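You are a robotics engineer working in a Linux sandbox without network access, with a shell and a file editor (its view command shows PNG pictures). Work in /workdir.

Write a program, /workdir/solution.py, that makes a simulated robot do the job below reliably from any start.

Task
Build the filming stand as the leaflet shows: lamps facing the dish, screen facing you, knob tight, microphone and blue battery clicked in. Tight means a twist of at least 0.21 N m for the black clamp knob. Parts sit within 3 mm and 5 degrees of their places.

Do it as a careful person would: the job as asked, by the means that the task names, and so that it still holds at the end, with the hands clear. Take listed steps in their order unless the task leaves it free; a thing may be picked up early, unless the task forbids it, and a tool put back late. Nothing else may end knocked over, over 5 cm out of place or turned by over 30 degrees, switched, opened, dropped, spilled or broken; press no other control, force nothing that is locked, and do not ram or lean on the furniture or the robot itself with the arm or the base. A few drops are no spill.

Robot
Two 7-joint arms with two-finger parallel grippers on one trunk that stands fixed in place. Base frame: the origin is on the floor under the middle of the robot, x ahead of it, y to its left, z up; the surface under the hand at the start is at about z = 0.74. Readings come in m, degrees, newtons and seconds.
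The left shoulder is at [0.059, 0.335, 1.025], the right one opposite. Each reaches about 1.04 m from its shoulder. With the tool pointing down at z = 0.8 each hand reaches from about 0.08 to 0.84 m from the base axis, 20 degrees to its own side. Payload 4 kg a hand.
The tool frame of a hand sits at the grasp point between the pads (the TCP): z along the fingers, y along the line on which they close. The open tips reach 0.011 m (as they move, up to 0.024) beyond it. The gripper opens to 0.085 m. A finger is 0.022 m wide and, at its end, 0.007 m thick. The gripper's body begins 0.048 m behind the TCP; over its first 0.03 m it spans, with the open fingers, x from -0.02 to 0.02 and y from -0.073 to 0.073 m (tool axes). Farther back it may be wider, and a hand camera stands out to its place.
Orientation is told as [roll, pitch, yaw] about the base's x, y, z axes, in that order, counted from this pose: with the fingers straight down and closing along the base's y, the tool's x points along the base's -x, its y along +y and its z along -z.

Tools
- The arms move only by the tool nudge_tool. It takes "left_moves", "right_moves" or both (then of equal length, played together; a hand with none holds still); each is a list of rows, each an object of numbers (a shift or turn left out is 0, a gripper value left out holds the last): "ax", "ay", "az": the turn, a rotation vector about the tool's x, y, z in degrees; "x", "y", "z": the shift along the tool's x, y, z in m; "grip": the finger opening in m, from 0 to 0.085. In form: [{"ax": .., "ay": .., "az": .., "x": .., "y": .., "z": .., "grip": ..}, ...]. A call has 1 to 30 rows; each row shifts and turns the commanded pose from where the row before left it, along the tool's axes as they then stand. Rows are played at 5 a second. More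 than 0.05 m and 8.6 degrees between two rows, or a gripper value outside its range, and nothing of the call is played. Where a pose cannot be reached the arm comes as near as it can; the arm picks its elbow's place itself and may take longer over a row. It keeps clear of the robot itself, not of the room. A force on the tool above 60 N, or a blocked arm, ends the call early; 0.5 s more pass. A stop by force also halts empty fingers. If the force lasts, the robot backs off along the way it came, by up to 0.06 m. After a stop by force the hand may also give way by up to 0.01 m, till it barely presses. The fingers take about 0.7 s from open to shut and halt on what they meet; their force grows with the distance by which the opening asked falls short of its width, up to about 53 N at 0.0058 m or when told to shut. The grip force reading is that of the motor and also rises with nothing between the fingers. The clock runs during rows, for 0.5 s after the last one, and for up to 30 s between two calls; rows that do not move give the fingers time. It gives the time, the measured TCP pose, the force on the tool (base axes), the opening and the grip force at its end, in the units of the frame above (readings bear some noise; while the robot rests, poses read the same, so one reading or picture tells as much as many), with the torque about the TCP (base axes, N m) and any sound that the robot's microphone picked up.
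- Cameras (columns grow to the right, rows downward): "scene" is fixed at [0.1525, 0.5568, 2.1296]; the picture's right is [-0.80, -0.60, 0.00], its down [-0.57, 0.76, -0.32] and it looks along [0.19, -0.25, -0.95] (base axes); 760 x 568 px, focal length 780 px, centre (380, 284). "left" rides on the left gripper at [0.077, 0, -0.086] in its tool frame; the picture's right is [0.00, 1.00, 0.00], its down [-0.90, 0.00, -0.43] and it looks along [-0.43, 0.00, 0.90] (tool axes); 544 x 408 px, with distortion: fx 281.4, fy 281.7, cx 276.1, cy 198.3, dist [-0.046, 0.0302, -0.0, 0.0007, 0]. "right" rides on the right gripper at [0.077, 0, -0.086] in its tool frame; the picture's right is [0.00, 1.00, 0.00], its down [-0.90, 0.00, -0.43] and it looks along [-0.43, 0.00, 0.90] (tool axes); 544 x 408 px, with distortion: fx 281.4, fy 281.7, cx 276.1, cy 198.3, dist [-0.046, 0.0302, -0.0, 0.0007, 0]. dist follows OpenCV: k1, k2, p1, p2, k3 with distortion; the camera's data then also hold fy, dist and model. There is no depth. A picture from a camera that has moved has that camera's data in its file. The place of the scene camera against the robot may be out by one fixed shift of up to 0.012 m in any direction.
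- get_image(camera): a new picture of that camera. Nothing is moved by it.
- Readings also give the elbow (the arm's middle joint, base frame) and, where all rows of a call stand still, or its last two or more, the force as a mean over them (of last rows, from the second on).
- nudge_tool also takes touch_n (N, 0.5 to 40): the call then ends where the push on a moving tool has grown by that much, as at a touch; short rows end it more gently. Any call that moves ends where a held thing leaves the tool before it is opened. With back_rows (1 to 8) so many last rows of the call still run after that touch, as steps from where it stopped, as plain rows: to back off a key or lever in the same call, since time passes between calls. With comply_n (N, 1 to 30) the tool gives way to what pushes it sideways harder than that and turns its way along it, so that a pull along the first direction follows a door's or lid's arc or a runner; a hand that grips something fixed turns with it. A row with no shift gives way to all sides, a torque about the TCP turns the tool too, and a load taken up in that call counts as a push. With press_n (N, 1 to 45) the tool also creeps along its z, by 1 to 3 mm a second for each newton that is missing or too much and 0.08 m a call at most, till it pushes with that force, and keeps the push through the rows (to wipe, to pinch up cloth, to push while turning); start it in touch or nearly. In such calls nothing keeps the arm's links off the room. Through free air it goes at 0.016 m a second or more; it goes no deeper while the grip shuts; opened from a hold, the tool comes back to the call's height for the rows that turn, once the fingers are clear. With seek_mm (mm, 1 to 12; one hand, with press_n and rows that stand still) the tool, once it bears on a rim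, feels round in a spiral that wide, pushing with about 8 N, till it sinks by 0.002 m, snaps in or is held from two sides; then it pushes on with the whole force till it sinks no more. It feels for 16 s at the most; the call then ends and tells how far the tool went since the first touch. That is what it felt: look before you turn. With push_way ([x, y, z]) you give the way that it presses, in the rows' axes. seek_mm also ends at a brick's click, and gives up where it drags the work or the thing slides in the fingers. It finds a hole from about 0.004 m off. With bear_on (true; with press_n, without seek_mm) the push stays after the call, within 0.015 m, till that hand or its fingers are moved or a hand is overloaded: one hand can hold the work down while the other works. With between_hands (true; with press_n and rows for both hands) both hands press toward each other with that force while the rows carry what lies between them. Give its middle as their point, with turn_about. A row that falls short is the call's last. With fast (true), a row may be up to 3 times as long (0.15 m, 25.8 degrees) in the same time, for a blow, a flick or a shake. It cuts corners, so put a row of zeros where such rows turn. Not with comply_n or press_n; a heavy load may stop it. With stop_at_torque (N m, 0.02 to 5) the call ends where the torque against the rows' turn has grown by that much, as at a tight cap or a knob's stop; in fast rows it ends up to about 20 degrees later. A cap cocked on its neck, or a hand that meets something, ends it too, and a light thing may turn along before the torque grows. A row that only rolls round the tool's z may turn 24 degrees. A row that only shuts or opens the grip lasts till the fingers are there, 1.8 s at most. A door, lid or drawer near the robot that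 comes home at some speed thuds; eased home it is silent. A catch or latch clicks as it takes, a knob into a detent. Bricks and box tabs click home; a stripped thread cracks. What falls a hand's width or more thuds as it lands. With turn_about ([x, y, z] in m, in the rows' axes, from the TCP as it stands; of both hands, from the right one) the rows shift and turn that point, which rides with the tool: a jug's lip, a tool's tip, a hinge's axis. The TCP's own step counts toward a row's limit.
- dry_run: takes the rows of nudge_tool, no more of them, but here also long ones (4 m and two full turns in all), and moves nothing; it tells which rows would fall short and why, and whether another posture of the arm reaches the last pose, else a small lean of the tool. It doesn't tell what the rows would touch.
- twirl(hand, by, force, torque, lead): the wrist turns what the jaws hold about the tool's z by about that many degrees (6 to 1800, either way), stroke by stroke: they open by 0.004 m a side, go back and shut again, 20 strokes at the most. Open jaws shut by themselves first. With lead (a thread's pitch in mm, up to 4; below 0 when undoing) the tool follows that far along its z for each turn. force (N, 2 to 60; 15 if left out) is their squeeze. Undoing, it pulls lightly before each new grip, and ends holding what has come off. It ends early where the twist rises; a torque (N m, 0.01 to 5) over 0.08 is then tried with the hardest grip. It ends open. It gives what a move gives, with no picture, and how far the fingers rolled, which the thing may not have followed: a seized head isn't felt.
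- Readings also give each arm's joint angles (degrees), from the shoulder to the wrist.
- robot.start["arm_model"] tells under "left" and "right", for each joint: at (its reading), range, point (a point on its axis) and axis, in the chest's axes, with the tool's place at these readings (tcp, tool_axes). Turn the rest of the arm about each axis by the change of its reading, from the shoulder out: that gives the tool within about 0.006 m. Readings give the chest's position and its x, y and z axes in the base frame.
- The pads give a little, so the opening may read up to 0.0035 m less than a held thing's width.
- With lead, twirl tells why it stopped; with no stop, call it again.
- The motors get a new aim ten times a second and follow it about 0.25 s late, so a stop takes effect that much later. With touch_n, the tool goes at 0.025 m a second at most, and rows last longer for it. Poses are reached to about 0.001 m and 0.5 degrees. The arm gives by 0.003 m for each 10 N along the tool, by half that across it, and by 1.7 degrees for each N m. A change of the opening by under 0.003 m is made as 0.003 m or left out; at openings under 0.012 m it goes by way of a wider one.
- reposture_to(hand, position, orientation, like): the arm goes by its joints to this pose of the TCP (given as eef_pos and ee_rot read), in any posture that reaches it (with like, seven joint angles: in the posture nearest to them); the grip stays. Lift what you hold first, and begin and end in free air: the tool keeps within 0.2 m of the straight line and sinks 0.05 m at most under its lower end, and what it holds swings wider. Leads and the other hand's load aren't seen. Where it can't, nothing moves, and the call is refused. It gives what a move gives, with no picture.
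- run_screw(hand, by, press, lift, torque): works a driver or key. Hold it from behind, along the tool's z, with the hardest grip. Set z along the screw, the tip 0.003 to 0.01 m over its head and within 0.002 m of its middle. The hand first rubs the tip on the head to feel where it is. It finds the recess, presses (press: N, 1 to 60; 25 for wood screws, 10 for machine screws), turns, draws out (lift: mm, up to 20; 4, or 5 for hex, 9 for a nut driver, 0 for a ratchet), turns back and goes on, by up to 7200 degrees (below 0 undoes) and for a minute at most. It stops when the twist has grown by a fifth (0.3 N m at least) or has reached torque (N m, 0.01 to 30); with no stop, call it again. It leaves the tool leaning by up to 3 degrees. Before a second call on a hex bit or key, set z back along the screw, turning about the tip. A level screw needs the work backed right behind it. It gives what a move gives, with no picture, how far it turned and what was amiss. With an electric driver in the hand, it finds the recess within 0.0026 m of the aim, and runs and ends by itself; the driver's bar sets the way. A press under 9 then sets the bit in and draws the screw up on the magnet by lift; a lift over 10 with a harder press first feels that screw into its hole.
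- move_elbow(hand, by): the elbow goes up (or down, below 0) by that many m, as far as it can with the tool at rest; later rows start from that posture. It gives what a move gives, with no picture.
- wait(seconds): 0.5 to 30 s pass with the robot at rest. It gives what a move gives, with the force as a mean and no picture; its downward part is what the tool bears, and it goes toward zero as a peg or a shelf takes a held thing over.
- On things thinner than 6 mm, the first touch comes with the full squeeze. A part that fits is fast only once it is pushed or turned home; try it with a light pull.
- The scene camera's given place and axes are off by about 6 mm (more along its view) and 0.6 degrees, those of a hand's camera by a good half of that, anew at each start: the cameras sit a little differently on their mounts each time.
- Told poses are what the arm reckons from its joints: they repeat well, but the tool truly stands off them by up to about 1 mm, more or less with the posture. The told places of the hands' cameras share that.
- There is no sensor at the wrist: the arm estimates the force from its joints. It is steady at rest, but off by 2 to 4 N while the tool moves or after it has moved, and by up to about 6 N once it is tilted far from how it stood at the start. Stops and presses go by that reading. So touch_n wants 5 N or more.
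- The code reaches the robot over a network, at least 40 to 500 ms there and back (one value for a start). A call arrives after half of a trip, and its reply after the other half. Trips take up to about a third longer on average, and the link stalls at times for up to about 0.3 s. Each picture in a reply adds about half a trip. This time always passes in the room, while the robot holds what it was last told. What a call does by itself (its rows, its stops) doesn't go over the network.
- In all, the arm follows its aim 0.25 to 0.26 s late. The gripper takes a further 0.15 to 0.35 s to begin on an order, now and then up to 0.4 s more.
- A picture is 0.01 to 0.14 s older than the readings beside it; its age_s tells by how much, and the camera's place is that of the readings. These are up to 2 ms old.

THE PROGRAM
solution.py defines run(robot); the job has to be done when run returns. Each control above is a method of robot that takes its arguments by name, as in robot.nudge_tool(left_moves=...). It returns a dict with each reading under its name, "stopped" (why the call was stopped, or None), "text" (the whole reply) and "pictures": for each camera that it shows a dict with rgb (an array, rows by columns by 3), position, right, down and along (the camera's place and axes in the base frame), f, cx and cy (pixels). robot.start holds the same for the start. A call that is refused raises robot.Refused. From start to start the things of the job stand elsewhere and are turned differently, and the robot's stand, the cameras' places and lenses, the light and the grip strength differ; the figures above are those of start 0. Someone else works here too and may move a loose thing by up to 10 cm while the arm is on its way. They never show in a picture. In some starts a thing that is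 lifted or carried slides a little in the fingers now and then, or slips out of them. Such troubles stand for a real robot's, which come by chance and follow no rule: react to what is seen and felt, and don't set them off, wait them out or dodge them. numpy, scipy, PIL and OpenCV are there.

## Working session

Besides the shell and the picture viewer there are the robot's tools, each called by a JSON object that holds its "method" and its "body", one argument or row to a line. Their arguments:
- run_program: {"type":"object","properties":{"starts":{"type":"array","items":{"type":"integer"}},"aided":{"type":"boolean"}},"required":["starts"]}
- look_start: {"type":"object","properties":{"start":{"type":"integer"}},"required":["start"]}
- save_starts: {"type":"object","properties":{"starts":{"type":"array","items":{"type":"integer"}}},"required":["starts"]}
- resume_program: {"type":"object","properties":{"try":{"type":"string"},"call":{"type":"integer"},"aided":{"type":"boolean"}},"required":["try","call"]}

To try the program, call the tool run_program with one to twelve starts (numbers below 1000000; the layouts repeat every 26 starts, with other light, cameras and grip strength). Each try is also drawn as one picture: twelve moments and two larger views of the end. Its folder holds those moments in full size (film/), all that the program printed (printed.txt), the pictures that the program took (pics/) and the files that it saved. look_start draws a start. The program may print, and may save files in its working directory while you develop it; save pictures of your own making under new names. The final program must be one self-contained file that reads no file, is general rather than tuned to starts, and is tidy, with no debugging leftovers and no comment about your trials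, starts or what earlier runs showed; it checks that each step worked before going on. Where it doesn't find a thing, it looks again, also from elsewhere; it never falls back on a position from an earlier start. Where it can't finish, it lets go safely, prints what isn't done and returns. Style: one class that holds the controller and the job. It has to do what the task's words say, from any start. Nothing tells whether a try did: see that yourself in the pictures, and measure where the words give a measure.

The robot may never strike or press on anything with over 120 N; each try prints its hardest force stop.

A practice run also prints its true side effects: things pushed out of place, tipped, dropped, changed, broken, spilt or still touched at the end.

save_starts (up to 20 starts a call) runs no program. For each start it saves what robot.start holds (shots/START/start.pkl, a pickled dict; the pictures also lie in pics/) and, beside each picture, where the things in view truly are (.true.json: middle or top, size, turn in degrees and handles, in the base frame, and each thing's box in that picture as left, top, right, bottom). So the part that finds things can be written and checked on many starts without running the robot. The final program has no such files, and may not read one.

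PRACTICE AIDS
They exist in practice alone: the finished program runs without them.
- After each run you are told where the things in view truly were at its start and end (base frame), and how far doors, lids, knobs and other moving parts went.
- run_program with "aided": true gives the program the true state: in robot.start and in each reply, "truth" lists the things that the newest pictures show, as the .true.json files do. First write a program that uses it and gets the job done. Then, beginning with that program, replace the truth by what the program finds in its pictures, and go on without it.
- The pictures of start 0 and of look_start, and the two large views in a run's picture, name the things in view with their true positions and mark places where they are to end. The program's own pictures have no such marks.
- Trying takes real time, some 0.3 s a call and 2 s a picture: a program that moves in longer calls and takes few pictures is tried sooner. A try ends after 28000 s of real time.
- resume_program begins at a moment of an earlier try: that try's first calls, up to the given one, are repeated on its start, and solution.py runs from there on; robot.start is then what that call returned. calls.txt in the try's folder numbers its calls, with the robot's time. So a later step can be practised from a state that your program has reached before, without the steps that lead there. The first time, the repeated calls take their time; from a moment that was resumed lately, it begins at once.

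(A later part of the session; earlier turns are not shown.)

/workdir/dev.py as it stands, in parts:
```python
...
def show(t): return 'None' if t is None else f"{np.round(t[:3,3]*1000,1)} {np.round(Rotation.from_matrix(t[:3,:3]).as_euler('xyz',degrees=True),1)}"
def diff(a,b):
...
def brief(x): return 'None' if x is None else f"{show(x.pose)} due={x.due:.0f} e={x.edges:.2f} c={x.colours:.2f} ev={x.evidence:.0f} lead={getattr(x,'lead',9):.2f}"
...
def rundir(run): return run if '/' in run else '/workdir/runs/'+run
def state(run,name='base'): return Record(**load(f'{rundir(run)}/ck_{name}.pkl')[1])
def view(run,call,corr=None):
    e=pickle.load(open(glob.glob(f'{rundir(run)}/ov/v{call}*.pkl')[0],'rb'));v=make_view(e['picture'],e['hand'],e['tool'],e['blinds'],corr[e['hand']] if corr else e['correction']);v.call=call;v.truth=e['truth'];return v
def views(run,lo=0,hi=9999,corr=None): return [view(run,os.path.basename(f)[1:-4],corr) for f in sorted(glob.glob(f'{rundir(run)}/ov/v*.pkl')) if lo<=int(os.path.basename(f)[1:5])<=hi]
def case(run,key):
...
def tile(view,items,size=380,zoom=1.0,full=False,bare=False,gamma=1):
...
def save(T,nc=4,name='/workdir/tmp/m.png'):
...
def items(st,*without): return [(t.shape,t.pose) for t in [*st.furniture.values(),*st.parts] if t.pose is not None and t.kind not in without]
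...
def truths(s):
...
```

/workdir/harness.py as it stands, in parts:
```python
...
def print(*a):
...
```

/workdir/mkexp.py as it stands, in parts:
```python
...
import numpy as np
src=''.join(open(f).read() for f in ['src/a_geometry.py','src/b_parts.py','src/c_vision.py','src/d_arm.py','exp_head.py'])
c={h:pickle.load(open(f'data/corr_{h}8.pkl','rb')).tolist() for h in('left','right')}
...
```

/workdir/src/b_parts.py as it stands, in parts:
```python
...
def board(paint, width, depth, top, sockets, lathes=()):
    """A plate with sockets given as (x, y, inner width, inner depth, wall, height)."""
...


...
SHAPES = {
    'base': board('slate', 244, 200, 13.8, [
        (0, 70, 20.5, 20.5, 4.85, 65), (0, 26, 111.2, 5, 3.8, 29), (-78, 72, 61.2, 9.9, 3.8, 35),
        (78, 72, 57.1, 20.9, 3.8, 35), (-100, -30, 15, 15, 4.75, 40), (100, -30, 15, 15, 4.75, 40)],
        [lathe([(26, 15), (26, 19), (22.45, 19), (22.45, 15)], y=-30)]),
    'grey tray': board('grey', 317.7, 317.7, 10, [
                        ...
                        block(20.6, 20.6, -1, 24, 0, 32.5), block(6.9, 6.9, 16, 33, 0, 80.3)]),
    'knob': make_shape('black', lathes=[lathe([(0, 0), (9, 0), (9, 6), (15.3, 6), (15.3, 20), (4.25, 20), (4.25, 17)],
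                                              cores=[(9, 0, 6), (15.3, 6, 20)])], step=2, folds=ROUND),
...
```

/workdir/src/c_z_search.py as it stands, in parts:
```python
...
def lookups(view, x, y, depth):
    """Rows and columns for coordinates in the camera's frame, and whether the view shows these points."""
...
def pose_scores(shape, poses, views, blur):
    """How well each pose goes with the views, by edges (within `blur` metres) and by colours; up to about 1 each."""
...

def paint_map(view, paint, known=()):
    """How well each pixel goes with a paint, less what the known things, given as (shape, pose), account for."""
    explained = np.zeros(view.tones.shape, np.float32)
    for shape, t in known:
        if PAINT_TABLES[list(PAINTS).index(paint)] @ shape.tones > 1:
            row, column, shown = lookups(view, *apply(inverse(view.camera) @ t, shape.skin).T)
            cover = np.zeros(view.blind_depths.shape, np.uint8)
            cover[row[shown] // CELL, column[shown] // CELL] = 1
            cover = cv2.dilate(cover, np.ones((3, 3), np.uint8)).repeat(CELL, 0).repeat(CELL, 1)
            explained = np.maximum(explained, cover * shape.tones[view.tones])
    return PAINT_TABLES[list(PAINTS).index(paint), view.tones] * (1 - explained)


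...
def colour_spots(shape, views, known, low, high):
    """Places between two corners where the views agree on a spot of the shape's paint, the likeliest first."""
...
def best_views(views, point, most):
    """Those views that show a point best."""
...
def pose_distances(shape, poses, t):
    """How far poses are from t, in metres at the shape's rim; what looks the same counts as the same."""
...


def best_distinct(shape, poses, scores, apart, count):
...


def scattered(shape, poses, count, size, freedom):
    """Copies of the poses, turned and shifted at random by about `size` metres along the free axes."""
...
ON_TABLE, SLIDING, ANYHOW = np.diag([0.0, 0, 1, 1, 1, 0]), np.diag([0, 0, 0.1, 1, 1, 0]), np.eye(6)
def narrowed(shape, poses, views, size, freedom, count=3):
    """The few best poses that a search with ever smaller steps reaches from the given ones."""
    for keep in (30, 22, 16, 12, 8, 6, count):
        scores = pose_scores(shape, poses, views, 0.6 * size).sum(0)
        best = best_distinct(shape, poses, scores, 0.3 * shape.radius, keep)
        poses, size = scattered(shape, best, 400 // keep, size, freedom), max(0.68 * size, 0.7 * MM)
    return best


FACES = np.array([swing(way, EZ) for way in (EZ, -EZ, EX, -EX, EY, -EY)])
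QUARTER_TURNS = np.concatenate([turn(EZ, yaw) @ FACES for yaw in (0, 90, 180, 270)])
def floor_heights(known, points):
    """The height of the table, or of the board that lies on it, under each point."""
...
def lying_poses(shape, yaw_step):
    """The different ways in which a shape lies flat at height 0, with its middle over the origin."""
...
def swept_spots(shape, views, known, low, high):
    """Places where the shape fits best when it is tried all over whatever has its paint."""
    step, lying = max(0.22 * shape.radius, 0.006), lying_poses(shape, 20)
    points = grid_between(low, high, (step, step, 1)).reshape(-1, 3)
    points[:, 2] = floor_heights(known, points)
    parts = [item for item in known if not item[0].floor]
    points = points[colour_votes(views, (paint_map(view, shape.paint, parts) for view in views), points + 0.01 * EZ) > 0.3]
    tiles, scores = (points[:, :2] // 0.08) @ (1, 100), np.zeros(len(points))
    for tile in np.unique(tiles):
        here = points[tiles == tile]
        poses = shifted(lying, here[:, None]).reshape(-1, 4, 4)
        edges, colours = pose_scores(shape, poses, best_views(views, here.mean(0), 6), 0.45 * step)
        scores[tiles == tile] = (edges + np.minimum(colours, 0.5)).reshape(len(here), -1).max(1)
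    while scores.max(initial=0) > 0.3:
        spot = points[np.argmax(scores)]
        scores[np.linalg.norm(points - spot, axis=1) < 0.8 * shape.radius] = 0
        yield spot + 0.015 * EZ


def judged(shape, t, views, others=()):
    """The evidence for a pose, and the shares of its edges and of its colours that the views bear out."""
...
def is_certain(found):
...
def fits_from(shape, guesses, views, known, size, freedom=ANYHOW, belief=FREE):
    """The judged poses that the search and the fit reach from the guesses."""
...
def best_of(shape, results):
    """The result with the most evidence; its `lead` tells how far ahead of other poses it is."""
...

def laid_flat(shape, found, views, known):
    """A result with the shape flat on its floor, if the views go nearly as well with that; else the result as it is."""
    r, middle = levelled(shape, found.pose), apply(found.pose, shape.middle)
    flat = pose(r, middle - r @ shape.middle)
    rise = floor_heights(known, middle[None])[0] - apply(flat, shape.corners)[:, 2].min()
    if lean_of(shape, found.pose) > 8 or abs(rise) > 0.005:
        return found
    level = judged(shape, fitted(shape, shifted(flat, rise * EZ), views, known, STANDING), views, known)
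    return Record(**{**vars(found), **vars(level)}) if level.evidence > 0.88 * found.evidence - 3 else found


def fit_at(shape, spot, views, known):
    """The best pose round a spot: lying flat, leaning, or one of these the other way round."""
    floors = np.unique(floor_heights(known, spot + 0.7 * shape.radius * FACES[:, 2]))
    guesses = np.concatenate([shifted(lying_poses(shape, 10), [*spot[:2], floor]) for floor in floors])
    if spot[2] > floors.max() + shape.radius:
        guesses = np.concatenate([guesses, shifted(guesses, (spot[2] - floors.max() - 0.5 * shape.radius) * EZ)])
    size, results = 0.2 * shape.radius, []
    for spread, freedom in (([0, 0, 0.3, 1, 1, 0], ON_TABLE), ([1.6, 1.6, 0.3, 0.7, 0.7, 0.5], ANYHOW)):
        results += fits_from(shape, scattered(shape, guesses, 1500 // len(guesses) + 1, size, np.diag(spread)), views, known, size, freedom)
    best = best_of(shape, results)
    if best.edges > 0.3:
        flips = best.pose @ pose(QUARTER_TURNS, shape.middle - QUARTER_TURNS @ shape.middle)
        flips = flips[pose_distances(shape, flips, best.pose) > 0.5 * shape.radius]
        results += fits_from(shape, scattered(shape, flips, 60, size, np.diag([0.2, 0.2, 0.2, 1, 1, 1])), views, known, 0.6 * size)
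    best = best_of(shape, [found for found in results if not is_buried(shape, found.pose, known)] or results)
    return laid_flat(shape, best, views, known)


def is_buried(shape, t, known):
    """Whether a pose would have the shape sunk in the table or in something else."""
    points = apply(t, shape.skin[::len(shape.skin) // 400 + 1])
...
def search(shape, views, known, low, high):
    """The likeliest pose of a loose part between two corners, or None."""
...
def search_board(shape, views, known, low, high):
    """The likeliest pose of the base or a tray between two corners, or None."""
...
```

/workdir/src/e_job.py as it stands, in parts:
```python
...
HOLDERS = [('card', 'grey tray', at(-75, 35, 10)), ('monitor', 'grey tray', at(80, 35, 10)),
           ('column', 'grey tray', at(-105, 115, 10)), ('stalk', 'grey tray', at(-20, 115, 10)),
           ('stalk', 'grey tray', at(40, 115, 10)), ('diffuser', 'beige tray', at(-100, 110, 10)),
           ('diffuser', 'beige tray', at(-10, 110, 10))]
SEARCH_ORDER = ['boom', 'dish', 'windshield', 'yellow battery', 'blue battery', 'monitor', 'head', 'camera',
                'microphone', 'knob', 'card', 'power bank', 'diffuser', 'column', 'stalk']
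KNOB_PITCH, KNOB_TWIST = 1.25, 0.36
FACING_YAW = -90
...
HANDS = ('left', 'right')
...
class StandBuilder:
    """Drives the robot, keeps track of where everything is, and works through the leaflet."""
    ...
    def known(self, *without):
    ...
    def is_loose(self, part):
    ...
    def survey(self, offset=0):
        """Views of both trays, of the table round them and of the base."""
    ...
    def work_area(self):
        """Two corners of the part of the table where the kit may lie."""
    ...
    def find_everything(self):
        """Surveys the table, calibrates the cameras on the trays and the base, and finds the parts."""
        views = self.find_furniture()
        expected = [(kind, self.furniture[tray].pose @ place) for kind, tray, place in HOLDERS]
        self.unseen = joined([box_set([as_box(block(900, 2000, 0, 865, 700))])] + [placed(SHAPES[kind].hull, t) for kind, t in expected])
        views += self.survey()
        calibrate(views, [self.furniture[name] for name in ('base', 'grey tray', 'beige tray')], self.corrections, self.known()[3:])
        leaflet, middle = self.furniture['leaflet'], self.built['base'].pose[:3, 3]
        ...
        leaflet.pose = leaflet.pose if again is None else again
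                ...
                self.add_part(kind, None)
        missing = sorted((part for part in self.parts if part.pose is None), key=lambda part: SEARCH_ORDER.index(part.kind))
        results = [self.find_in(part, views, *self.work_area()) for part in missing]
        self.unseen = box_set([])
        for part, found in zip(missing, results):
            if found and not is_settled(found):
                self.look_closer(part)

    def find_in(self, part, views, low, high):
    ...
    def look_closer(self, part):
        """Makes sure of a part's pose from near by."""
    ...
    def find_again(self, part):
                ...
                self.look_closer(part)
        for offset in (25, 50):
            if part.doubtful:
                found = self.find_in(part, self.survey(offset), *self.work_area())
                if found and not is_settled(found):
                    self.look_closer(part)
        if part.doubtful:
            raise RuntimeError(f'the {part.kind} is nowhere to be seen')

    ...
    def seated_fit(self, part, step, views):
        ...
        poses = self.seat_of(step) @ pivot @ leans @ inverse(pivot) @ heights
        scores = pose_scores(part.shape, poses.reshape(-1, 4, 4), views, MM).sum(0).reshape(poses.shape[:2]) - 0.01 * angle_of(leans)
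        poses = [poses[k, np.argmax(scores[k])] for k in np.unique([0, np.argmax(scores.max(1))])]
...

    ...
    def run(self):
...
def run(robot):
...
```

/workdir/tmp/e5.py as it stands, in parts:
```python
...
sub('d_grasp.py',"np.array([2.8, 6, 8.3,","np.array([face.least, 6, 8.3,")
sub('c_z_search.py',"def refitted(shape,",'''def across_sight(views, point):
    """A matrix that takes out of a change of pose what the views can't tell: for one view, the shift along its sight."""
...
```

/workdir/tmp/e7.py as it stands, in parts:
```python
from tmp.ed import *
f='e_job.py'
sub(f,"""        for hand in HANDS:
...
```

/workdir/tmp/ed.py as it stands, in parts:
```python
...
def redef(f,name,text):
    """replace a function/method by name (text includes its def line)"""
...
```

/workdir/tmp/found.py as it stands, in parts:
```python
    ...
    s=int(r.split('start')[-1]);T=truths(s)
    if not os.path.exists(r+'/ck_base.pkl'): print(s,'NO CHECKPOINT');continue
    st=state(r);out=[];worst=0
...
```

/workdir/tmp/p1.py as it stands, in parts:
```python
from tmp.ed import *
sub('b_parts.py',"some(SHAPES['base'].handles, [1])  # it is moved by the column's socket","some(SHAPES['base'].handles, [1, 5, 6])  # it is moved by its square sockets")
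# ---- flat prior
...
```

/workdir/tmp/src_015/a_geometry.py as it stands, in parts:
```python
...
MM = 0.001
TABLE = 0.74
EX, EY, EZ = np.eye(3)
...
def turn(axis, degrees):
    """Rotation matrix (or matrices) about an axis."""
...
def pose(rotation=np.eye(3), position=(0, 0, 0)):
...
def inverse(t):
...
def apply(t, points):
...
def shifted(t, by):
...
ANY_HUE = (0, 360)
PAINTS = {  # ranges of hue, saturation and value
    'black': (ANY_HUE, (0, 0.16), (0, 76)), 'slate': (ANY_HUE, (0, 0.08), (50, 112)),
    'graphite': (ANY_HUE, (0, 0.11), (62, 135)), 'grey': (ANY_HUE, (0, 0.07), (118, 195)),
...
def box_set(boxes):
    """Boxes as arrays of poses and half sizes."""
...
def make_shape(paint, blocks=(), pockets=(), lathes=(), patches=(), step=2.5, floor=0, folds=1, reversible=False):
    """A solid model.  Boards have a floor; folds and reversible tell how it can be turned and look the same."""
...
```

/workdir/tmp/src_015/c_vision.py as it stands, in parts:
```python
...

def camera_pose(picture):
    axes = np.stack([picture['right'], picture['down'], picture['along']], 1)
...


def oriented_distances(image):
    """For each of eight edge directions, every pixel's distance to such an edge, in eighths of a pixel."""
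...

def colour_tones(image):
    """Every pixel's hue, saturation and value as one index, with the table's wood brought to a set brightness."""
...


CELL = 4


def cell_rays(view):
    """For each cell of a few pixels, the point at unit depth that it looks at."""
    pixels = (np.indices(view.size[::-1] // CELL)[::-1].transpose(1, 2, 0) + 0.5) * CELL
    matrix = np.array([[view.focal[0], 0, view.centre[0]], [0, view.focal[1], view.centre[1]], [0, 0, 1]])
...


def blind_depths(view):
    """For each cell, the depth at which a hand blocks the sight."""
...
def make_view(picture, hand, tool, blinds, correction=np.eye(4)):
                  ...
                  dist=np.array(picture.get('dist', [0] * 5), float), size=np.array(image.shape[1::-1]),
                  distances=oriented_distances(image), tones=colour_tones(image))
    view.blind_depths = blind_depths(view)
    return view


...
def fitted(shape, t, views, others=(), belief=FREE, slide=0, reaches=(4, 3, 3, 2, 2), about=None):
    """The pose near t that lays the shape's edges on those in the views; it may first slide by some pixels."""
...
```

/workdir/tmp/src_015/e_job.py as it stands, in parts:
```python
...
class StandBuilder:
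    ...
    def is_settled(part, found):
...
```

View /workdir/tmp/m.png

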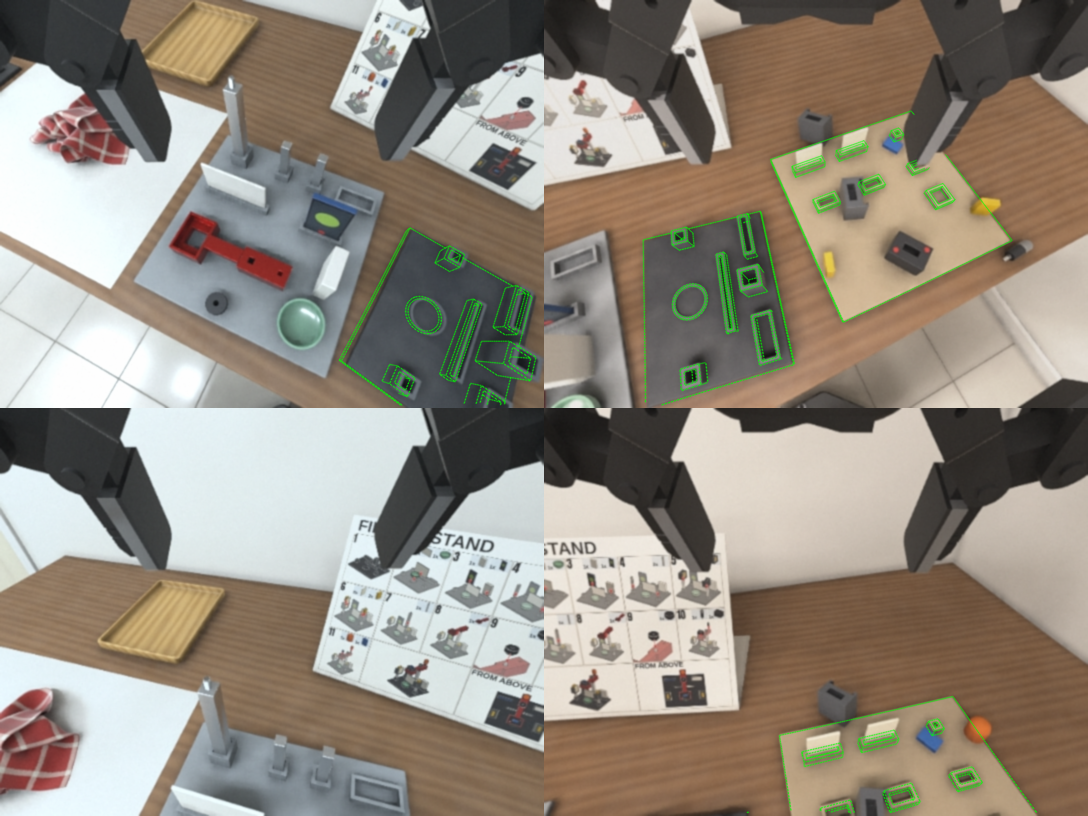

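```bash
cd /workdir && cat > tmp/wb.py <<'EOF'
from dev import *
rows=[]
for r in sorted(glob.glob('runs/01[2-6]_start*')):
    try: st=state(r,'end')
    except Exception: continue
    fs=sorted(glob.glob(r+'/ov/v*.pkl'))[2:6]
    for h in HANDS:
        W=[];F=[];G=[]
        for f in fs:
            if h not in f: continue
            v=view(r,os.path.basename(f)[1:-4]);im=v.image
            hue,_,val=cv2.split(cv2.cvtColor(im,cv2.COLOR_RGB2HSV));sat=(val-im.min(-1))/(val+15)
            W.append(im[(hue>15)&(hue<38)&(sat>0.27)&(sat<0.52)&(val<190)&(val>70)])
            m=cv2.erode(np.isfinite(v.blind_depths).astype(np.uint8)*(v.blind_depths<0.16),np.ones((3,3),np.uint8)).repeat(4,0).repeat(4,1)>0
            F.append(im[m&(val<90)])
            if 'base' in st.furniture:
                b=state(r,'base').furniture['base'] if os.path.exists(r+'/ck_base.pkl') else st.furniture['base']
                P=apply(b.pose,b.shape.skin[b.shape.skin_normals[:,2]>0.9]);row,col,sh=lookups(v,*apply(inverse(v.camera),P).T);G.append(im[row[sh],col[sh]])
        rat=lambda X:(lambda X:np.array([np.median(X[:,0]/X[:,1]),np.median(X[:,2]/X[:,1]),np.median(X[:,1])]) if len(X)>50 else np.full(3,np.nan))(np.vstack(X or [np.zeros((0,3))]))
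        rows.append((r[5:],h[0],rat(W),rat(F),rat(G)))
W,F,G=[np.array([x[k] for x in rows]) for k in (2,3,4)]
for n,X in (('wood',W),('finger',F),('base',G),('wood/base',W/G),('finger/base',F/G),('wood/finger',W/F)): print(n,np.nanmean(X,0).round(3).tolist(),np.nanstd(X,0).round(3).tolist(),np.nanmin(X,0).round(3).tolist(),np.nanmax(X,0).round(3).tolist())
print(len(rows),[(x[0],x[1],x[2].round(2).tolist(),x[3].round(2).tolist()) for x in rows if '62' in x[0] or '55' in x[0]])
EOF
python tmp/wb.py 2>&1 | tail -8
```

```text
wood [1.3009999990463257, 0.7540000081062317, 105.76200103759766] [0.03099999949336052, 0.01600000075995922, 6.4710001945495605] [1.2079999446868896, 0.7120000123977661, 91.48100280761719] [1.3669999837875366, 0.7950000166893005, 121.50499725341797]
finger [1.0449999570846558, 0.9539999961853027, 50.733001708984375] [0.029999999329447746, 0.024000000208616257, 5.577000141143799] [0.9580000042915344, 0.8999999761581421, 39.814998626708984] [1.1030000448226929, 1.0140000581741333, 63.20199966430664]
base [1.0119999647140503, 1.0099999904632568, 79.47799682617188] [0.027000000700354576, 0.023000000044703484, 13.744999885559082] [0.9300000071525574, 0.9559999704360962, 58.3120002746582] [1.065999984741211, 1.0729999542236328, 110.11399841308594]
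wood/base [1.2860000133514404, 0.7459999918937683, 1.3639999628067017] [0.004000000189989805, 0.003000000026077032, 0.20499999821186066] [1.2769999504089355, 0.7400000095367432, 1.0420000553131104] [1.2990000247955322, 0.753000020980835, 1.6990000009536743]
finger/base [1.031999945640564, 0.9449999928474426, 0.6470000147819519] [0.004000000189989805, 0.004000000189989805, 0.06499999761581421] [1.0219999551773071, 0.9350000023841858, 0.5329999923706055] [1.0399999618530273, 0.9549999833106995, 0.7559999823570251]
wood/finger [1.246000051498413, 0.7900000214576721, 2.1010000705718994] [0.007000000216066837, 0.004999999888241291, 0.17499999701976776] [1.2350000143051147, 0.7799999713897705, 1.812999963760376] [1.2619999647140503, 0.8019999861717224, 2.4619998931884766]
46 [('016_start55', 'l', [1.309999942779541, 0.7300000190734863, 104.83000183105469], [1.0499999523162842, 0.9200000166893005, 50.06999969482422]), ('016_start55', 'r', [1.3700000047683716, 0.7099999785423279, 104.9000015258789], [1.100000023841858, 0.8999999761581421, 52.86000061035156]), ('016_start62', 'l', [1.2100000381469727, 0.800000011920929, 107.38999938964844], [0.9599999785423279, 1.0099999904632568, 52.33000183105469]), ('016_start62', 'r', [1.3300000429153442, 0.75, 104.27999877929688], [1.0700000524520874, 0.9399999976158142, 50.439998626708984])]
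```

```bash
cd /workdir && cat > tmp/e8.py <<'EOF'
from tmp.ed import *
f='c_vision.py'
sub(f,"def colour_tones(image):",'''def balanced_colours(image, blind_depths):
    """The picture less its camera's colour cast, which shows on the dark fingers of the hand."""
    fingers = cv2.erode((blind_depths < 0.16).astype(np.uint8), np.ones((3, 3), np.uint8)).repeat(CELL, 0).repeat(CELL, 1)
    pixels = image[(fingers > 0) & (image.max(-1) < 90)] + 0.5
    gains = FINGER_TINT / np.median(pixels / pixels[:, 1:2], 0) if len(pixels) > 500 else np.ones(3)
    return np.minimum(image * gains, 255 * gains.min()).astype(np.float32)


def colour_tones(image):''')
sub(f,"""

CELL = 4


def cell_rays""","""

def cell_rays""")
sub(f,"def camera_pose(picture):","CELL = 4\nFINGER_TINT = np.array([1.04, 1, 0.95])\n\n\ndef camera_pose(picture):")
sub(f,"distances=oriented_distances(image), tones=colour_tones(image))","distances=oriented_distances(image))")
sub(f,"    view.blind_depths = blind_depths(view)\n","    view.blind_depths = blind_depths(view)\n    view.tones = colour_tones(balanced_colours(image, view.blind_depths))\n")
EOF
python tmp/e8.py; python - <<'EOF'
from dev import *
r='016_start56';out=[]
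for f in sorted(glob.glob('runs/'+r+'/ov/v*right.pkl')):
    v=view(r,os.path.basename(f)[1:-4]);b=balanced_colours(v.image,v.blind_depths);m=(v.image.max(-1)<200)&(v.image.min(-1)>30);out.append(np.median(b[m]/v.image[m],0))
out=np.array(out);print(len(out),out.mean(0).round(3).tolist(),out.std(0).round(3).tolist(),np.ptp(out,axis=0).round(3).tolist())
r='016_start62';V=views(r)[:6];known=[]
for n in ('beige tray','grey tray','base'):
    t=search_board(SHAPES[n],V,known,(0.3,-0.7),(0.95,0.8));print(n,show(t));known.append((SHAPES[n],t))
r='016_start55';st=state(r,'base');V=views(r,0,64,st.corrections);known=items(st);sh=SHAPES['head']
print([(p.kind,show(p.pose)) for p in st.parts if p.kind in('head','camera')])
spot=np.array([0.449,-0.292,0.775]);near=best_views(V,spot,8);f=fit_at(sh,spot,near,known);print(brief(f),is_buried(sh,f.pose,known))
print([np.round(s,3) for s in itertools.islice(colour_spots(sh,V,known,[0.43,-0.6,0.747],[0.96,0.72,0.82]),4)])
save([tile(v,[(sh,f.pose)]+known,size=300,zoom=0.6) for v in near[:4]])
EOF
```

```text
87 [0.9629999995231628, 1.0, 1.0180000066757202] [0.009999999776482582, 0.0, 0.012000000104308128] [0.04899999871850014, 0.0, 0.06400000303983688]
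beige tray [ 542.4 -335.5  740. ] [  0.    0.  -91.8]
grey tray [531.4 288.5 740. ] [  0.    0.  -89.4]
base [505.2 -11.  740. ] [  0.    0.  171.1]
[('head', '[ 552.2 -103.5  750. ] [  -0.   -0. -128.]'), ('head', 'None'), ('camera', '[ 473.6 -305.3  780. ] [ 100.4    5.6 -117.6]')]
[ 454.  -291.1  745.3] [  10.6    6.2 -117.6] due=2751 e=0.74 c=0.90 ev=1229 lead=0.46 True
[array([ 0.61, -0.45,  0.78]), array([ 0.63, -0.47,  0.76]), array([ 0.61, -0.41,  0.79]), array([ 0.6 , -0.48,  0.75])]
```

View /workdir/tmp/m.png

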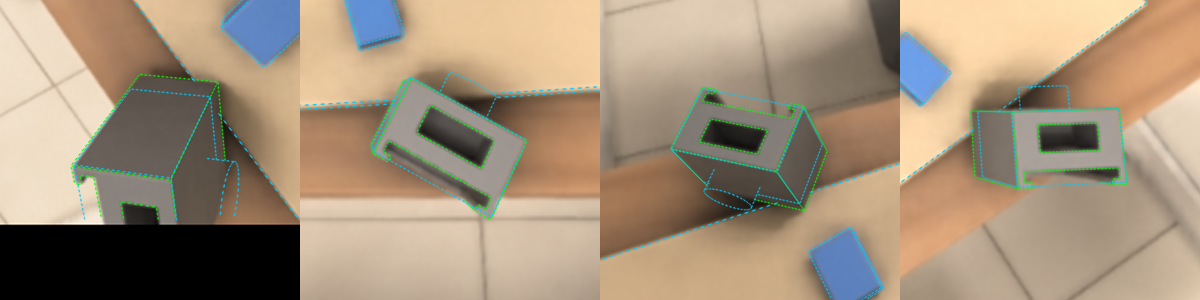

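```bash
cd /workdir && cat > tmp/e9.py <<'EOF'
from tmp.ed import *
f='e_job.py'
sub(f,"""        missing = sorted((part for part in self.parts if part.pose is None), key=lambda part: SEARCH_ORDER.index(part.kind))
        results = [self.find_in(part, views, *self.work_area()) for part in missing]
        self.unseen = box_set([])
        for part, found in zip(missing, results):
            if found and not is_settled(found):
                self.look_closer(part)
""","""        self.find_parts([part for part in self.parts if part.pose is None], views)

    def find_parts(self, parts, views):
        \"\"\"Searches the whole table for parts, those that show beyond doubt first, and looks closer at the others.\"\"\"
        results = {}
        for part in parts:
            part.pose = None
        for good_enough in (is_certain, is_plausible):
            for k, part in sorted(enumerate(parts), key=lambda item: SEARCH_ORDER.index(item[1].kind)):
                if part.pose is None:
                    results[k] = self.find_in(part, views, *self.work_area(), good_enough)
        self.unseen = box_set([])
        for k, found in results.items():
            if found and not is_settled(found):
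                self.look_closer(parts[k])
""")
redef(f,'find_in','''
    def find_in(self, part, views, low, high, good_enough=is_plausible):
        """Searches the views for a part between two corners of the table, and notes what comes of it."""
        heights = TABLE + 0.007, TABLE + 0.007 + min(1.7 * part.shape.radius, 0.09)
        found = search(part.shape, views, self.known(part), [*low, heights[0]], [*high, heights[1]])
        found = found if found and good_enough(found) else None
        part.pose, part.doubtful = found and found.pose, not found
        return found
''')
sub(f,"""        for offset in (25, 50):
            if part.doubtful:
                found = self.find_in(part, self.survey(offset), *self.work_area())
                if found and not is_settled(found):
                    self.look_closer(part)
""","""        alike = [other for other in self.parts if other.kind in DARK_KINDS and self.is_loose(other)]
        for offset, parts in ((25, [part]), (50, alike if part.kind in DARK_KINDS else [part])):
            if part.doubtful:
                self.find_parts(parts, self.survey(offset))
""")
sub(f,"KNOB_PITCH, KNOB_TWIST","DARK_KINDS = ('head', 'camera', 'microphone', 'knob')  # these may be taken for one another\nKNOB_PITCH, KNOB_TWIST")
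EOF
python tmp/e9.py; cat > tmp/refind.py <<'EOF'
"""re-run the part search on a run's survey views: python tmp/refind.py run..."""
from dev import *
import re
for r in sys.argv[1:]:
    t0=time.time();st=state(r,'base');log=open(rundir(r)+'/log.txt').read();n=int(re.findall(r'#(\d+)',log.split('> find_in')[0])[-1])+1
    V=views(r,0,n,st.corrections);b=StandBuilder.__new__(StandBuilder);vars(b).update(vars(st));closer=[];b.look_closer=lambda p:closer.append(p.kind)
    parts=[p for p in b.parts[len(HOLDERS):]];old=[(p.kind,p.pose) for p in parts];res={}
    fi=b.find_in
    def find_in(p,*a): res[id(p)]=f=fi(p,*a);return f
    b.find_in=find_in;b.find_parts(parts,V);out=[]
    for p in parts:
        f=res[id(p)];d=min([pose_distances(p.shape,t[None],p.pose)[0] for k,t in old if k==p.kind and t is not None and p.pose is not None]+[9])
        if p.pose is None: out.append(p.kind+' MISSING')
        elif d>0.004 or not is_certain(f): out.append(f'{p.kind} d={d*1000:.0f} {np.round(apply(p.pose,p.shape.middle)*1000)} e={f.edges:.2f} c={f.colours:.2f}')
    print(r,f'{time.time()-t0:.0f}s',out,'closer:',closer,flush=True)
EOF
(python tmp/refind.py 016_start{55,52,54,56,61,64} > tmp/o1.txt 2>&1 &  python tmp/refind.py 016_start{65,67,70,73,75} > tmp/o2.txt 2>&1; wait); cat tmp/o1.txt tmp/o2.txt
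```

```text
016_start55 57s ['head d=226 [ 449. -291.  770.] e=0.74 c=0.91', 'camera d=285 [ 615. -448.  760.] e=0.55 c=0.88', 'power bank MISSING'] closer: []
016_start52 64s ['camera d=93 [303.  -2. 766.] e=0.68 c=0.84', 'knob d=9000 [340. 582. 760.] e=0.80 c=0.46'] closer: ['knob']
016_start54 24s ['dish d=5 [342. 270. 759.] e=0.63 c=0.87'] closer: ['knob']
016_start56 52s ['knob d=2 [409. 280. 760.] e=0.82 c=0.53'] closer: ['knob']
016_start61 24s ['power bank d=9000 [649. 274. 792.] e=0.68 c=0.89'] closer: ['camera']
016_start64 71s ['head d=1 [ 725. -389.  758.] e=0.49 c=0.85', 'knob d=43 [379. 350. 764.] e=0.56 c=0.64', 'power bank MISSING'] closer: ['head']
016_start65 33s [] closer: ['camera', 'knob']
016_start67 48s ['boom d=200 [493. 520. 764.] e=0.57 c=0.87', 'dish d=4 [475. 325. 763.] e=0.82 c=0.89', 'knob d=1 [387. 388. 760.] e=0.84 c=0.54'] closer: ['knob']
016_start70 28s ['dish d=4 [440. 188. 763.] e=0.68 c=0.79', 'head d=582 [ 412. -101.  771.] e=0.64 c=0.78', 'camera d=9000 [ 583. -500.  760.] e=0.60 c=0.90'] closer: ['knob']
016_start73 53s ['knob d=2 [399. 400. 760.] e=0.86 c=0.56'] closer: ['knob']
016_start75 42s [] closer: []
```

```bash
cd /workdir && python - <<'EOF'
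from dev import *
for s,ks in ((55,['power bank']),(52,['camera','knob']),(64,['power bank','knob']),(67,['boom']),(70,['head','camera'])):
    st=state(f'016_start{s}')
    for k in ks: print(s,k,'old',[np.round(apply(p.pose,p.shape.middle)*1000) if p.pose is not None else None for p in st.parts if p.kind==k],[show(p.pose)[-20:] for p in st.parts if p.kind==k],'true',[t['centre'] for t in truths(s) if t['kind']==k])
T=[]
for s,k,spot in ((55,'power bank',None),(64,'power bank',None),(67,'boom',None),(64,'knob',None)):
    r=f'016_start{s}';st=state(r);V=views(r,0,64,st.corrections);p=[p for p in st.parts if p.kind==k][0];mid=apply(p.pose,p.shape.middle)
    near=best_views(V,mid,8);known=items(st,k);print(s,k,'old',brief(judged(p.shape,p.pose,near,known)));f=fit_at(p.shape,mid,near,known);print('   new',brief(f),is_buried(p.shape,f.pose,known))
    print('   spots',[np.round(x*1000) for x in itertools.islice(colour_spots(p.shape,V,known,[st.edge,-0.7,0.747],[0.96,0.72,0.82]),4)])
    T+=[tile(v,[(p.shape,p.pose)],size=250,zoom=0.6) for v in near[:2]]
save(T)
EOF
```

```text
55 power bank old [None] ['None'] true [[0.802, 0.561, 0.782]]
52 camera old [array([297.,  -1., 774.])] ['179.2   34.6  171.1]'] true [[0.302, -0.002, 0.766]]
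52 knob old [None] ['None'] true []
64 power bank old [None] ['None'] true [[0.473, 0.221, 0.792]]
64 knob old [array([378., 350., 759.])] ['.5] [-0.   0.1 -2.1]'] true []
67 boom old [array([494., 520., 764.])] ['  4.9    0.5 -169.4]'] true [[0.493, 0.52, 0.764]]
70 head old [array([ 770., -466.,  758.]), None] ['-90.    -0.  -112.8]', 'None'] true [[0.413, -0.101, 0.771], [0.772, -0.466, 0.758]]
70 camera old [None] ['None'] true [[0.585, -0.5, 0.76]]Traceback (most recent call last):
  File "<stdin>", line 7, in <module>
  File "/workdir/src/a_geometry.py", line 54, in apply
    return np.asarray(points) @ np.swapaxes(t[..., :3, :3], -1, -2) + (t[:3, 3] if t.ndim == 2 else t[..., None, :3, 3])
                                            ~^^^^^^^^^^^^^
TypeError: 'NoneType' object is not subscriptable
```

View /workdir/tmp/m.png

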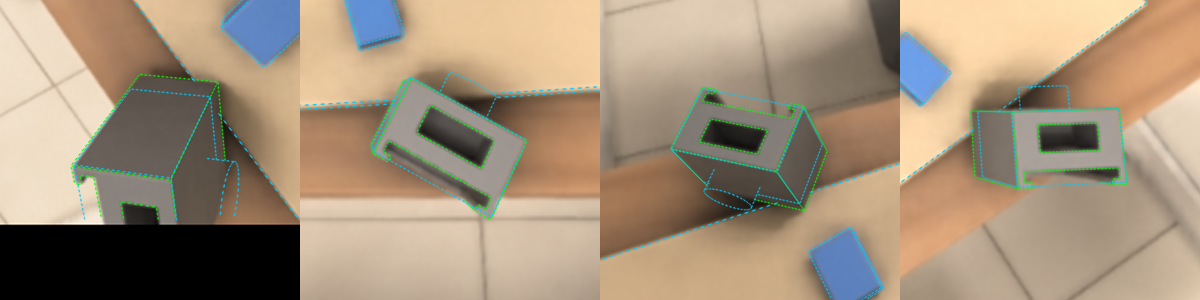

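```bash
cd /workdir && python - <<'EOF'
from dev import *
T=[]
for s,k,mid in ((55,'power bank',(0.802, 0.561, 0.782)),(64,'power bank',(0.473, 0.221, 0.792)),(67,'boom',(0.493, 0.52, 0.764)),(64,'knob',(.378,.35,.76))):
    r=f'016_start{s}';st=state(r);V=views(r,0,64,st.corrections);p=[p for p in st.parts if p.kind==k][0];mid=np.array(mid)
    near=best_views(V,mid,8);known=items(st,k)
    if p.pose is not None: print(s,k,'old',brief(judged(p.shape,p.pose,near,known)))
    for _ in range(2): f=fit_at(p.shape,mid,near,known);print(s,'   new',brief(f),is_buried(p.shape,f.pose,known))
    print('   spots',[np.round(x*1000) for x in itertools.islice(colour_spots(p.shape,V,known,[st.edge,-0.7,0.747],[0.96,0.72,0.82]),4)])
    T+=[tile(v,[(p.shape,f.pose)],size=250,zoom=0.6) for v in near[:2]]
save(T)
EOF
```

```text
55    new [724.3 608.1 750. ] [90.  -0.  88.7] due=2021 e=0.14 c=1.00 ev=-218 lead=1.00 False
55    new [739.9 606.7 751.5] [ 54.3 -38.9  92.1] due=1513 e=0.08 c=0.98 ev=-242 lead=1.00 False
   spots [array([ 518., -700.,  813.]), array([ 562., -700.,  813.]), array([ 475., -700.,  802.]), array([ 493., -657.,  813.])]
64    new [430.4 188.3 758. ] [-58.7   5.1   2.1] due=2728 e=0.13 c=0.95 ev=-319 lead=1.00 False
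64    new [416.9 278.7 761.3] [91.4 -0.6 -0.1] due=2476 e=0.11 c=0.98 ev=-335 lead=1.00 False
   spots [array([470., 216., 813.]), array([ 479., -700.,  813.]), array([ 954., -147.,  747.]), array([ 911., -155.,  769.])]
67 boom old [493.9 518.6 748. ] [   4.9    0.5 -169.4] due=6785 e=0.70 c=0.91 ev=2792 lead=9.00
67    new [493.6 518.7 748.4] [   5.     0.3 -169.5] due=6790 e=0.73 c=0.91 ev=2994 lead=0.47 False
67    new [493.6 518.7 748.4] [   5.1    0.3 -169.5] due=6789 e=0.73 c=0.91 ev=2994 lead=0.47 False
   spots [array([488., 572., 758.]), array([500., 488., 780.]), array([548., 716., 813.]), array([536., 416., 769.])]
64 knob old [378.4 350.3 748.5] [-0.   0.1 -2.1] due=955 e=0.71 c=0.60 ev=272 lead=9.00
64    new [378.8 350.  774.5] [-178.7    0.4 -165.2] due=1199 e=0.56 c=0.64 ev=244 lead=1.00 False
64    new [378.8 350.1 774.5] [-178.5    1.2  173.4] due=1199 e=0.56 c=0.63 ev=243 lead=1.00 False
   spots [array([387., 345., 747.]), array([582., 265., 758.]), array([492., 210., 758.]), array([522., 280., 747.])]
```

View /workdir/tmp/m.png

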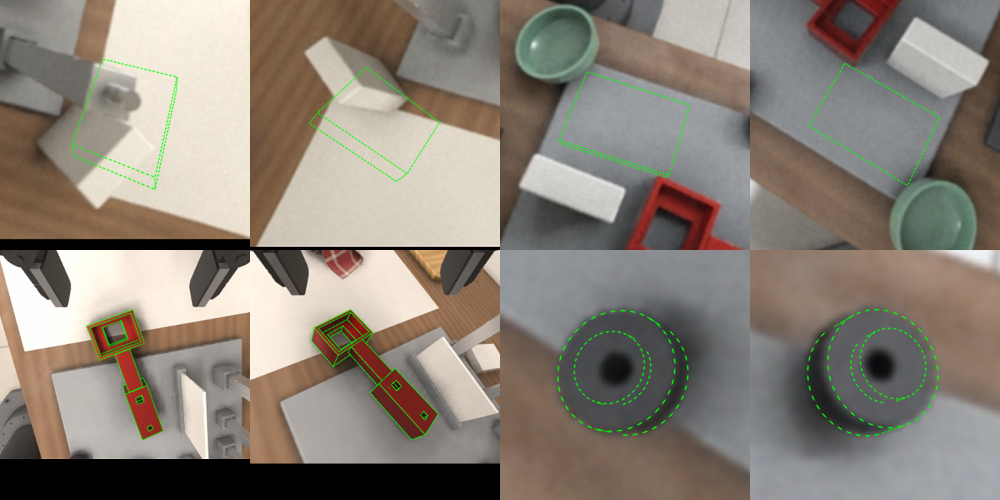

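```bash
cd /workdir && cat > tmp/e10.py <<'EOF'
from tmp.ed import *
f='c_z_search.py'
sub(f,"def paint_map(view,",'''def overall_scores(shape, poses, views, blur):
    """Edges and colours as one score; the right colour counts little where no edges go with it."""
    edges, colours = pose_scores(shape, poses, views, blur)
    return edges + np.minimum(colours, colours * np.clip(edges + 0.55, 0, 1))


def paint_map(view,''')
sub(f,"scores = pose_scores(shape, poses, views, 0.6 * size).sum(0)","scores = overall_scores(shape, poses, views, 0.6 * size)")
sub(f,"""        edges, colours = pose_scores(shape, poses, best_views(views, here.mean(0), 6), 0.45 * step)
        scores[tiles == tile] = (edges + np.minimum(colours, 0.5)).reshape(len(here), -1).max(1)
""","""        near = best_views(views, here.mean(0), 6)
        scores[tiles == tile] = overall_scores(shape, poses, near, 0.45 * step).reshape(len(here), -1).max(1)
""")
sub(f,"def laid_flat(shape,",'''def dropped(shape, t, known):
    """The pose straight above or below t at which the shape touches the table or a board."""
    corners = apply(t, shape.corners)
    return shifted(t, (floor_heights(known, corners) - corners[:, 2]).max() * EZ)


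def turned_over(shape, t, turns):
    """Those poses that differ from t, when the shape is turned about its middle in each of the given ways."""
    poses = t @ pose(turns, shape.middle - turns @ shape.middle)
    poses = poses[pose_distances(shape, poses, t) > 0.5 * shape.radius]
    return best_distinct(shape, poses, np.zeros(len(poses)), 0.1 * shape.radius, len(poses))


def laid_flat(shape,''')
redef(f,'fit_at','''
def fit_at(shape, spot, views, known):
    """The best pose round a spot: lying flat, leaning, or one of these another way round."""
    floors = np.unique(floor_heights(known, spot + 0.7 * shape.radius * FACES[:, 2]))
    guesses = np.concatenate([shifted(lying_poses(shape, 10), [*spot[:2], floor]) for floor in floors])
    if spot[2] > floors.max() + shape.radius:
        guesses = np.concatenate([guesses, shifted(guesses, (spot[2] - floors.max() - 0.5 * shape.radius) * EZ)])
    size, results = 0.2 * shape.radius, []
    for spread, freedom in (([0, 0, 0.3, 1, 1, 0], ON_TABLE), ([1.6, 1.6, 0.3, 0.7, 0.7, 0.5], ANYHOW)):
        starts = scattered(shape, guesses, 1500 // len(guesses) + 1, size, np.diag(spread))
        results += fits_from(shape, starts, views, known, size, freedom)
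    if best_of(shape, results).edges > 0.3:
        others = turned_over(shape, best_of(shape, results).pose, QUARTER_TURNS)
        starts = scattered(shape, others, 1400 // len(others), size, np.diag([0.2, 0.2, 0.2, 1, 1, 1]))
        results += fits_from(shape, starts, views, known, 0.6 * size)
        for other in turned_over(shape, best_of(shape, results).pose, turn(np.eye(3), 180)):
            results += [judged(shape, fitted(shape, t, views, known, slide=3), views, known) for t in (other, dropped(shape, other, known))]
    best = best_of(shape, [found for found in results if not is_buried(shape, found.pose, known)] or results)
    return laid_flat(shape, best, views, known)
''')
sub('e_job.py',"scores = pose_scores(part.shape, poses.reshape(-1, 4, 4), views, MM).sum(0).reshape","scores = overall_scores(part.shape, poses.reshape(-1, 4, 4), views, MM).reshape")
sub('a_geometry.py',"'black': (ANY_HUE, (0, 0.16), (0, 76)), ","'black': (ANY_HUE, (0, 0.16), (0, 76)), 'charcoal': (ANY_HUE, (0, 0.12), (0, 98)),\n    ")
sub('b_parts.py',"'knob': make_shape('black'","'knob': make_shape('charcoal'")
EOF
python tmp/e10.py; (python tmp/refind.py 016_start{55,52,54,56,61,64} 015_start{26,30} > tmp/o1.txt 2>&1 &  python tmp/refind.py 016_start{65,67,70,73,75} 015_start31 014_start{27,32,33,34} > tmp/o2.txt 2>&1; wait); cat tmp/o1.txt tmp/o2.txt | cut -c1-250
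```

```text
016_start55 50s ['head d=226 [ 449. -291.  770.] e=0.74 c=0.90', 'camera d=285 [ 615. -448.  760.] e=0.55 c=0.89', 'power bank d=9000 [802. 561. 782.] e=0.58 c=0.79'] closer: []
016_start52 33s ['dish d=4 [326. 380. 763.] e=0.74 c=0.80', 'camera d=93 [303.  -2. 766.] e=0.68 c=0.85', 'knob d=9000 [340. 582. 760.] e=0.80 c=0.80'] closer: ['knob']
016_start54 28s ['dish d=5 [341. 270. 760.] e=0.75 c=0.88'] closer: ['knob']
016_start56 31s [] closer: []
016_start61 38s ['power bank d=9000 [649. 274. 792.] e=0.67 c=0.89'] closer: ['camera']
016_start64 126s ['boom MISSING', 'head d=1 [ 725. -389.  758.] e=0.48 c=0.86', 'power bank d=9000 [474. 221. 792.] e=0.61 c=0.76'] closer: ['head', 'knob']
015_start26 35s ['knob d=9000 [340. 583. 760.] e=0.78 c=0.77'] closer: ['knob']
015_start30 27s ['head d=4 [ 450. -518.  769.] e=0.60 c=0.94'] closer: []
016_start65 36s [] closer: ['camera', 'knob']
016_start67 27s ['boom d=200 [493. 520. 764.] e=0.57 c=0.87'] closer: ['camera']
016_start70 31s ['dish d=4 [440. 188. 763.] e=0.68 c=0.78', 'head d=582 [ 412. -101.  771.] e=0.63 c=0.78', 'camera d=9000 [ 583. -500.  760.] e=0.60 c=0.90'] closer: ['knob']
016_start73 31s [] closer: []
016_start75 45s [] closer: ['knob']
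015_start31 34s [] closer: ['knob']
014_start27 32s [] closer: ['windshield', 'knob']
014_start32 33s ['dish d=4 [586. 213. 763.] e=0.74 c=0.86', 'windshield d=9000 [ 610. -166.  768.] e=0.77 c=0.67'] closer: []
014_start33 30s ['windshield d=9000 [ 696. -439.  769.] e=0.81 c=0.91'] closer: []
014_start34 26s ['dish d=4 [423. 214. 763.] e=0.75 c=0.82', 'windshield d=9000 [ 641. -402.  768.] e=0.78 c=0.90', 'microphone d=4 [ 478. -424.  759.] e=0.76 c=0.86'] closer: ['head', 'knob']
```

```bash
cd /workdir && python - <<'EOF'
from dev import *
T=[]
for s in (67,64):
    r=f'016_start{s}';st=state(r);V=views(r,0,64,st.corrections);p=[p for p in st.parts if p.kind=='boom'][0];sh=p.shape
    known=[(t.shape,t.pose) for t in [*st.furniture.values(),*st.parts[:7]] if t.pose is not None]
    print('old',show(p.pose),np.round(apply(p.pose,sh.middle)*1000))
    for spot in itertools.islice(colour_spots(sh,V,known,[st.edge,-0.7,0.747],[0.96,0.72,0.83]),2):
        near=best_views(V,spot,8);f=fit_at(sh,spot,near,known);print(np.round(spot*1000),brief(f),'| old',brief(judged(sh,p.pose,near,known))[-45:])
        for o in turned_over(sh,f.pose,turn(np.eye(3),180)): print('      flip',diff(p.pose,o),brief(judged(sh,fitted(sh,o,near,known,slide=3),near,known))[-45:])
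        T+=[tile(v,[(sh,f.pose)],size=250,zoom=0.9) for v in near[:1]]
save(T)
EOF
```

```text
old [493.9 518.6 748. ] [   4.9    0.5 -169.4] [494. 520. 764.]
[488. 572. 758.] [493.3 519.7 749.3] [   2.9    0.2 -169.5] due=7247 e=0.56 c=0.90 ev=2052 lead=0.19 | old 9.4] due=7117 e=0.70 c=0.90 ev=2875 lead=9.00
      flip [ 0.3  0.8 33.4][178.   -0.1   0.3] 9.7] due=6142 e=0.18 c=0.61 ev=-249 lead=9.00
      flip [ 0.3  0.1 33.4][  0.1 179.8  -3.2] 0.5] due=6106 e=0.56 c=0.89 ev=1663 lead=9.00
      flip [ 0.4 -0.4  1.4][ -0.3   3.2 179.9] 0.9] due=6968 e=0.17 c=0.69 ev=-388 lead=9.00
[500. 488. 780.] [493.4 518.6 748.4] [   5.    -0.2 -169.5] due=6338 e=0.74 c=0.90 ev=2792 lead=0.43 | old 9.4] due=6416 e=0.71 c=0.90 ev=2702 lead=9.00
      flip [ 0.1  0.5 32.4][-179.9    0.1   -1.1] 0.1] due=5811 e=0.21 c=0.60 ev=-138 lead=9.00
      flip [ 0.1 -0.2 32.4][  0.1 179.3   0.1] 0.5] due=5549 e=0.57 c=0.90 ev=1600 lead=9.00
      flip [0.5 0.6 0.4][ -1.1  -0.1 179.9] 0.5] due=6882 e=0.20 c=0.67 ev=-215 lead=9.00
old [493.  358.3 750. ] [-0.  -0.  -7.6] [493. 359. 766.]
[500. 380. 769.] [492.4 359.  781.3] [-180.    -0.7   -6.9] due=5483 e=0.22 c=0.55 ev=-95 lead=1.00 | old 7.6] due=6646 e=0.67 c=0.85 ev=2360 lead=9.00
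      flip [-0.3 -0.  -0.7][ 0.  -0.7  0.7] 7.5] due=6091 e=0.69 c=0.87 ev=2348 lead=9.00
      flip [-0.3  0.7 -0.7][   1.1    0.  -179.3] 3.3] due=5393 e=0.20 c=0.64 ev=-179 lead=9.00
      flip [-0.7 -0.  31.3][ -1.1 179.3   0. ] 2.5] due=4954 e=0.49 c=0.84 ev=1006 lead=9.00
[572. 716. 791.] [571.9 710.1 831.7] [ 89.6  -1.4 -62.7] due=1791 e=0.31 c=0.59 ev=62 lead=0.76 | old -7.6] due=1241 e=0.65 c=0.86 ev=442 lead=9.00
      flip [  5.4 340.9  82.6][-83.3  42.2 -43.9] 63. ] due=1193 e=0.21 c=0.50 ev=-23 lead=9.00
      flip [  5.4 340.9  81.9][48.  94.7 92.9] 117.6] due=1634 e=0.30 c=0.50 ev=43 lead=9.00
      flip [ 31.7 359.2  82.4][-50.2 -93.5  95.3] 17. ] due=1376 e=0.19 c=0.52 ev=-37 lead=9.00
```

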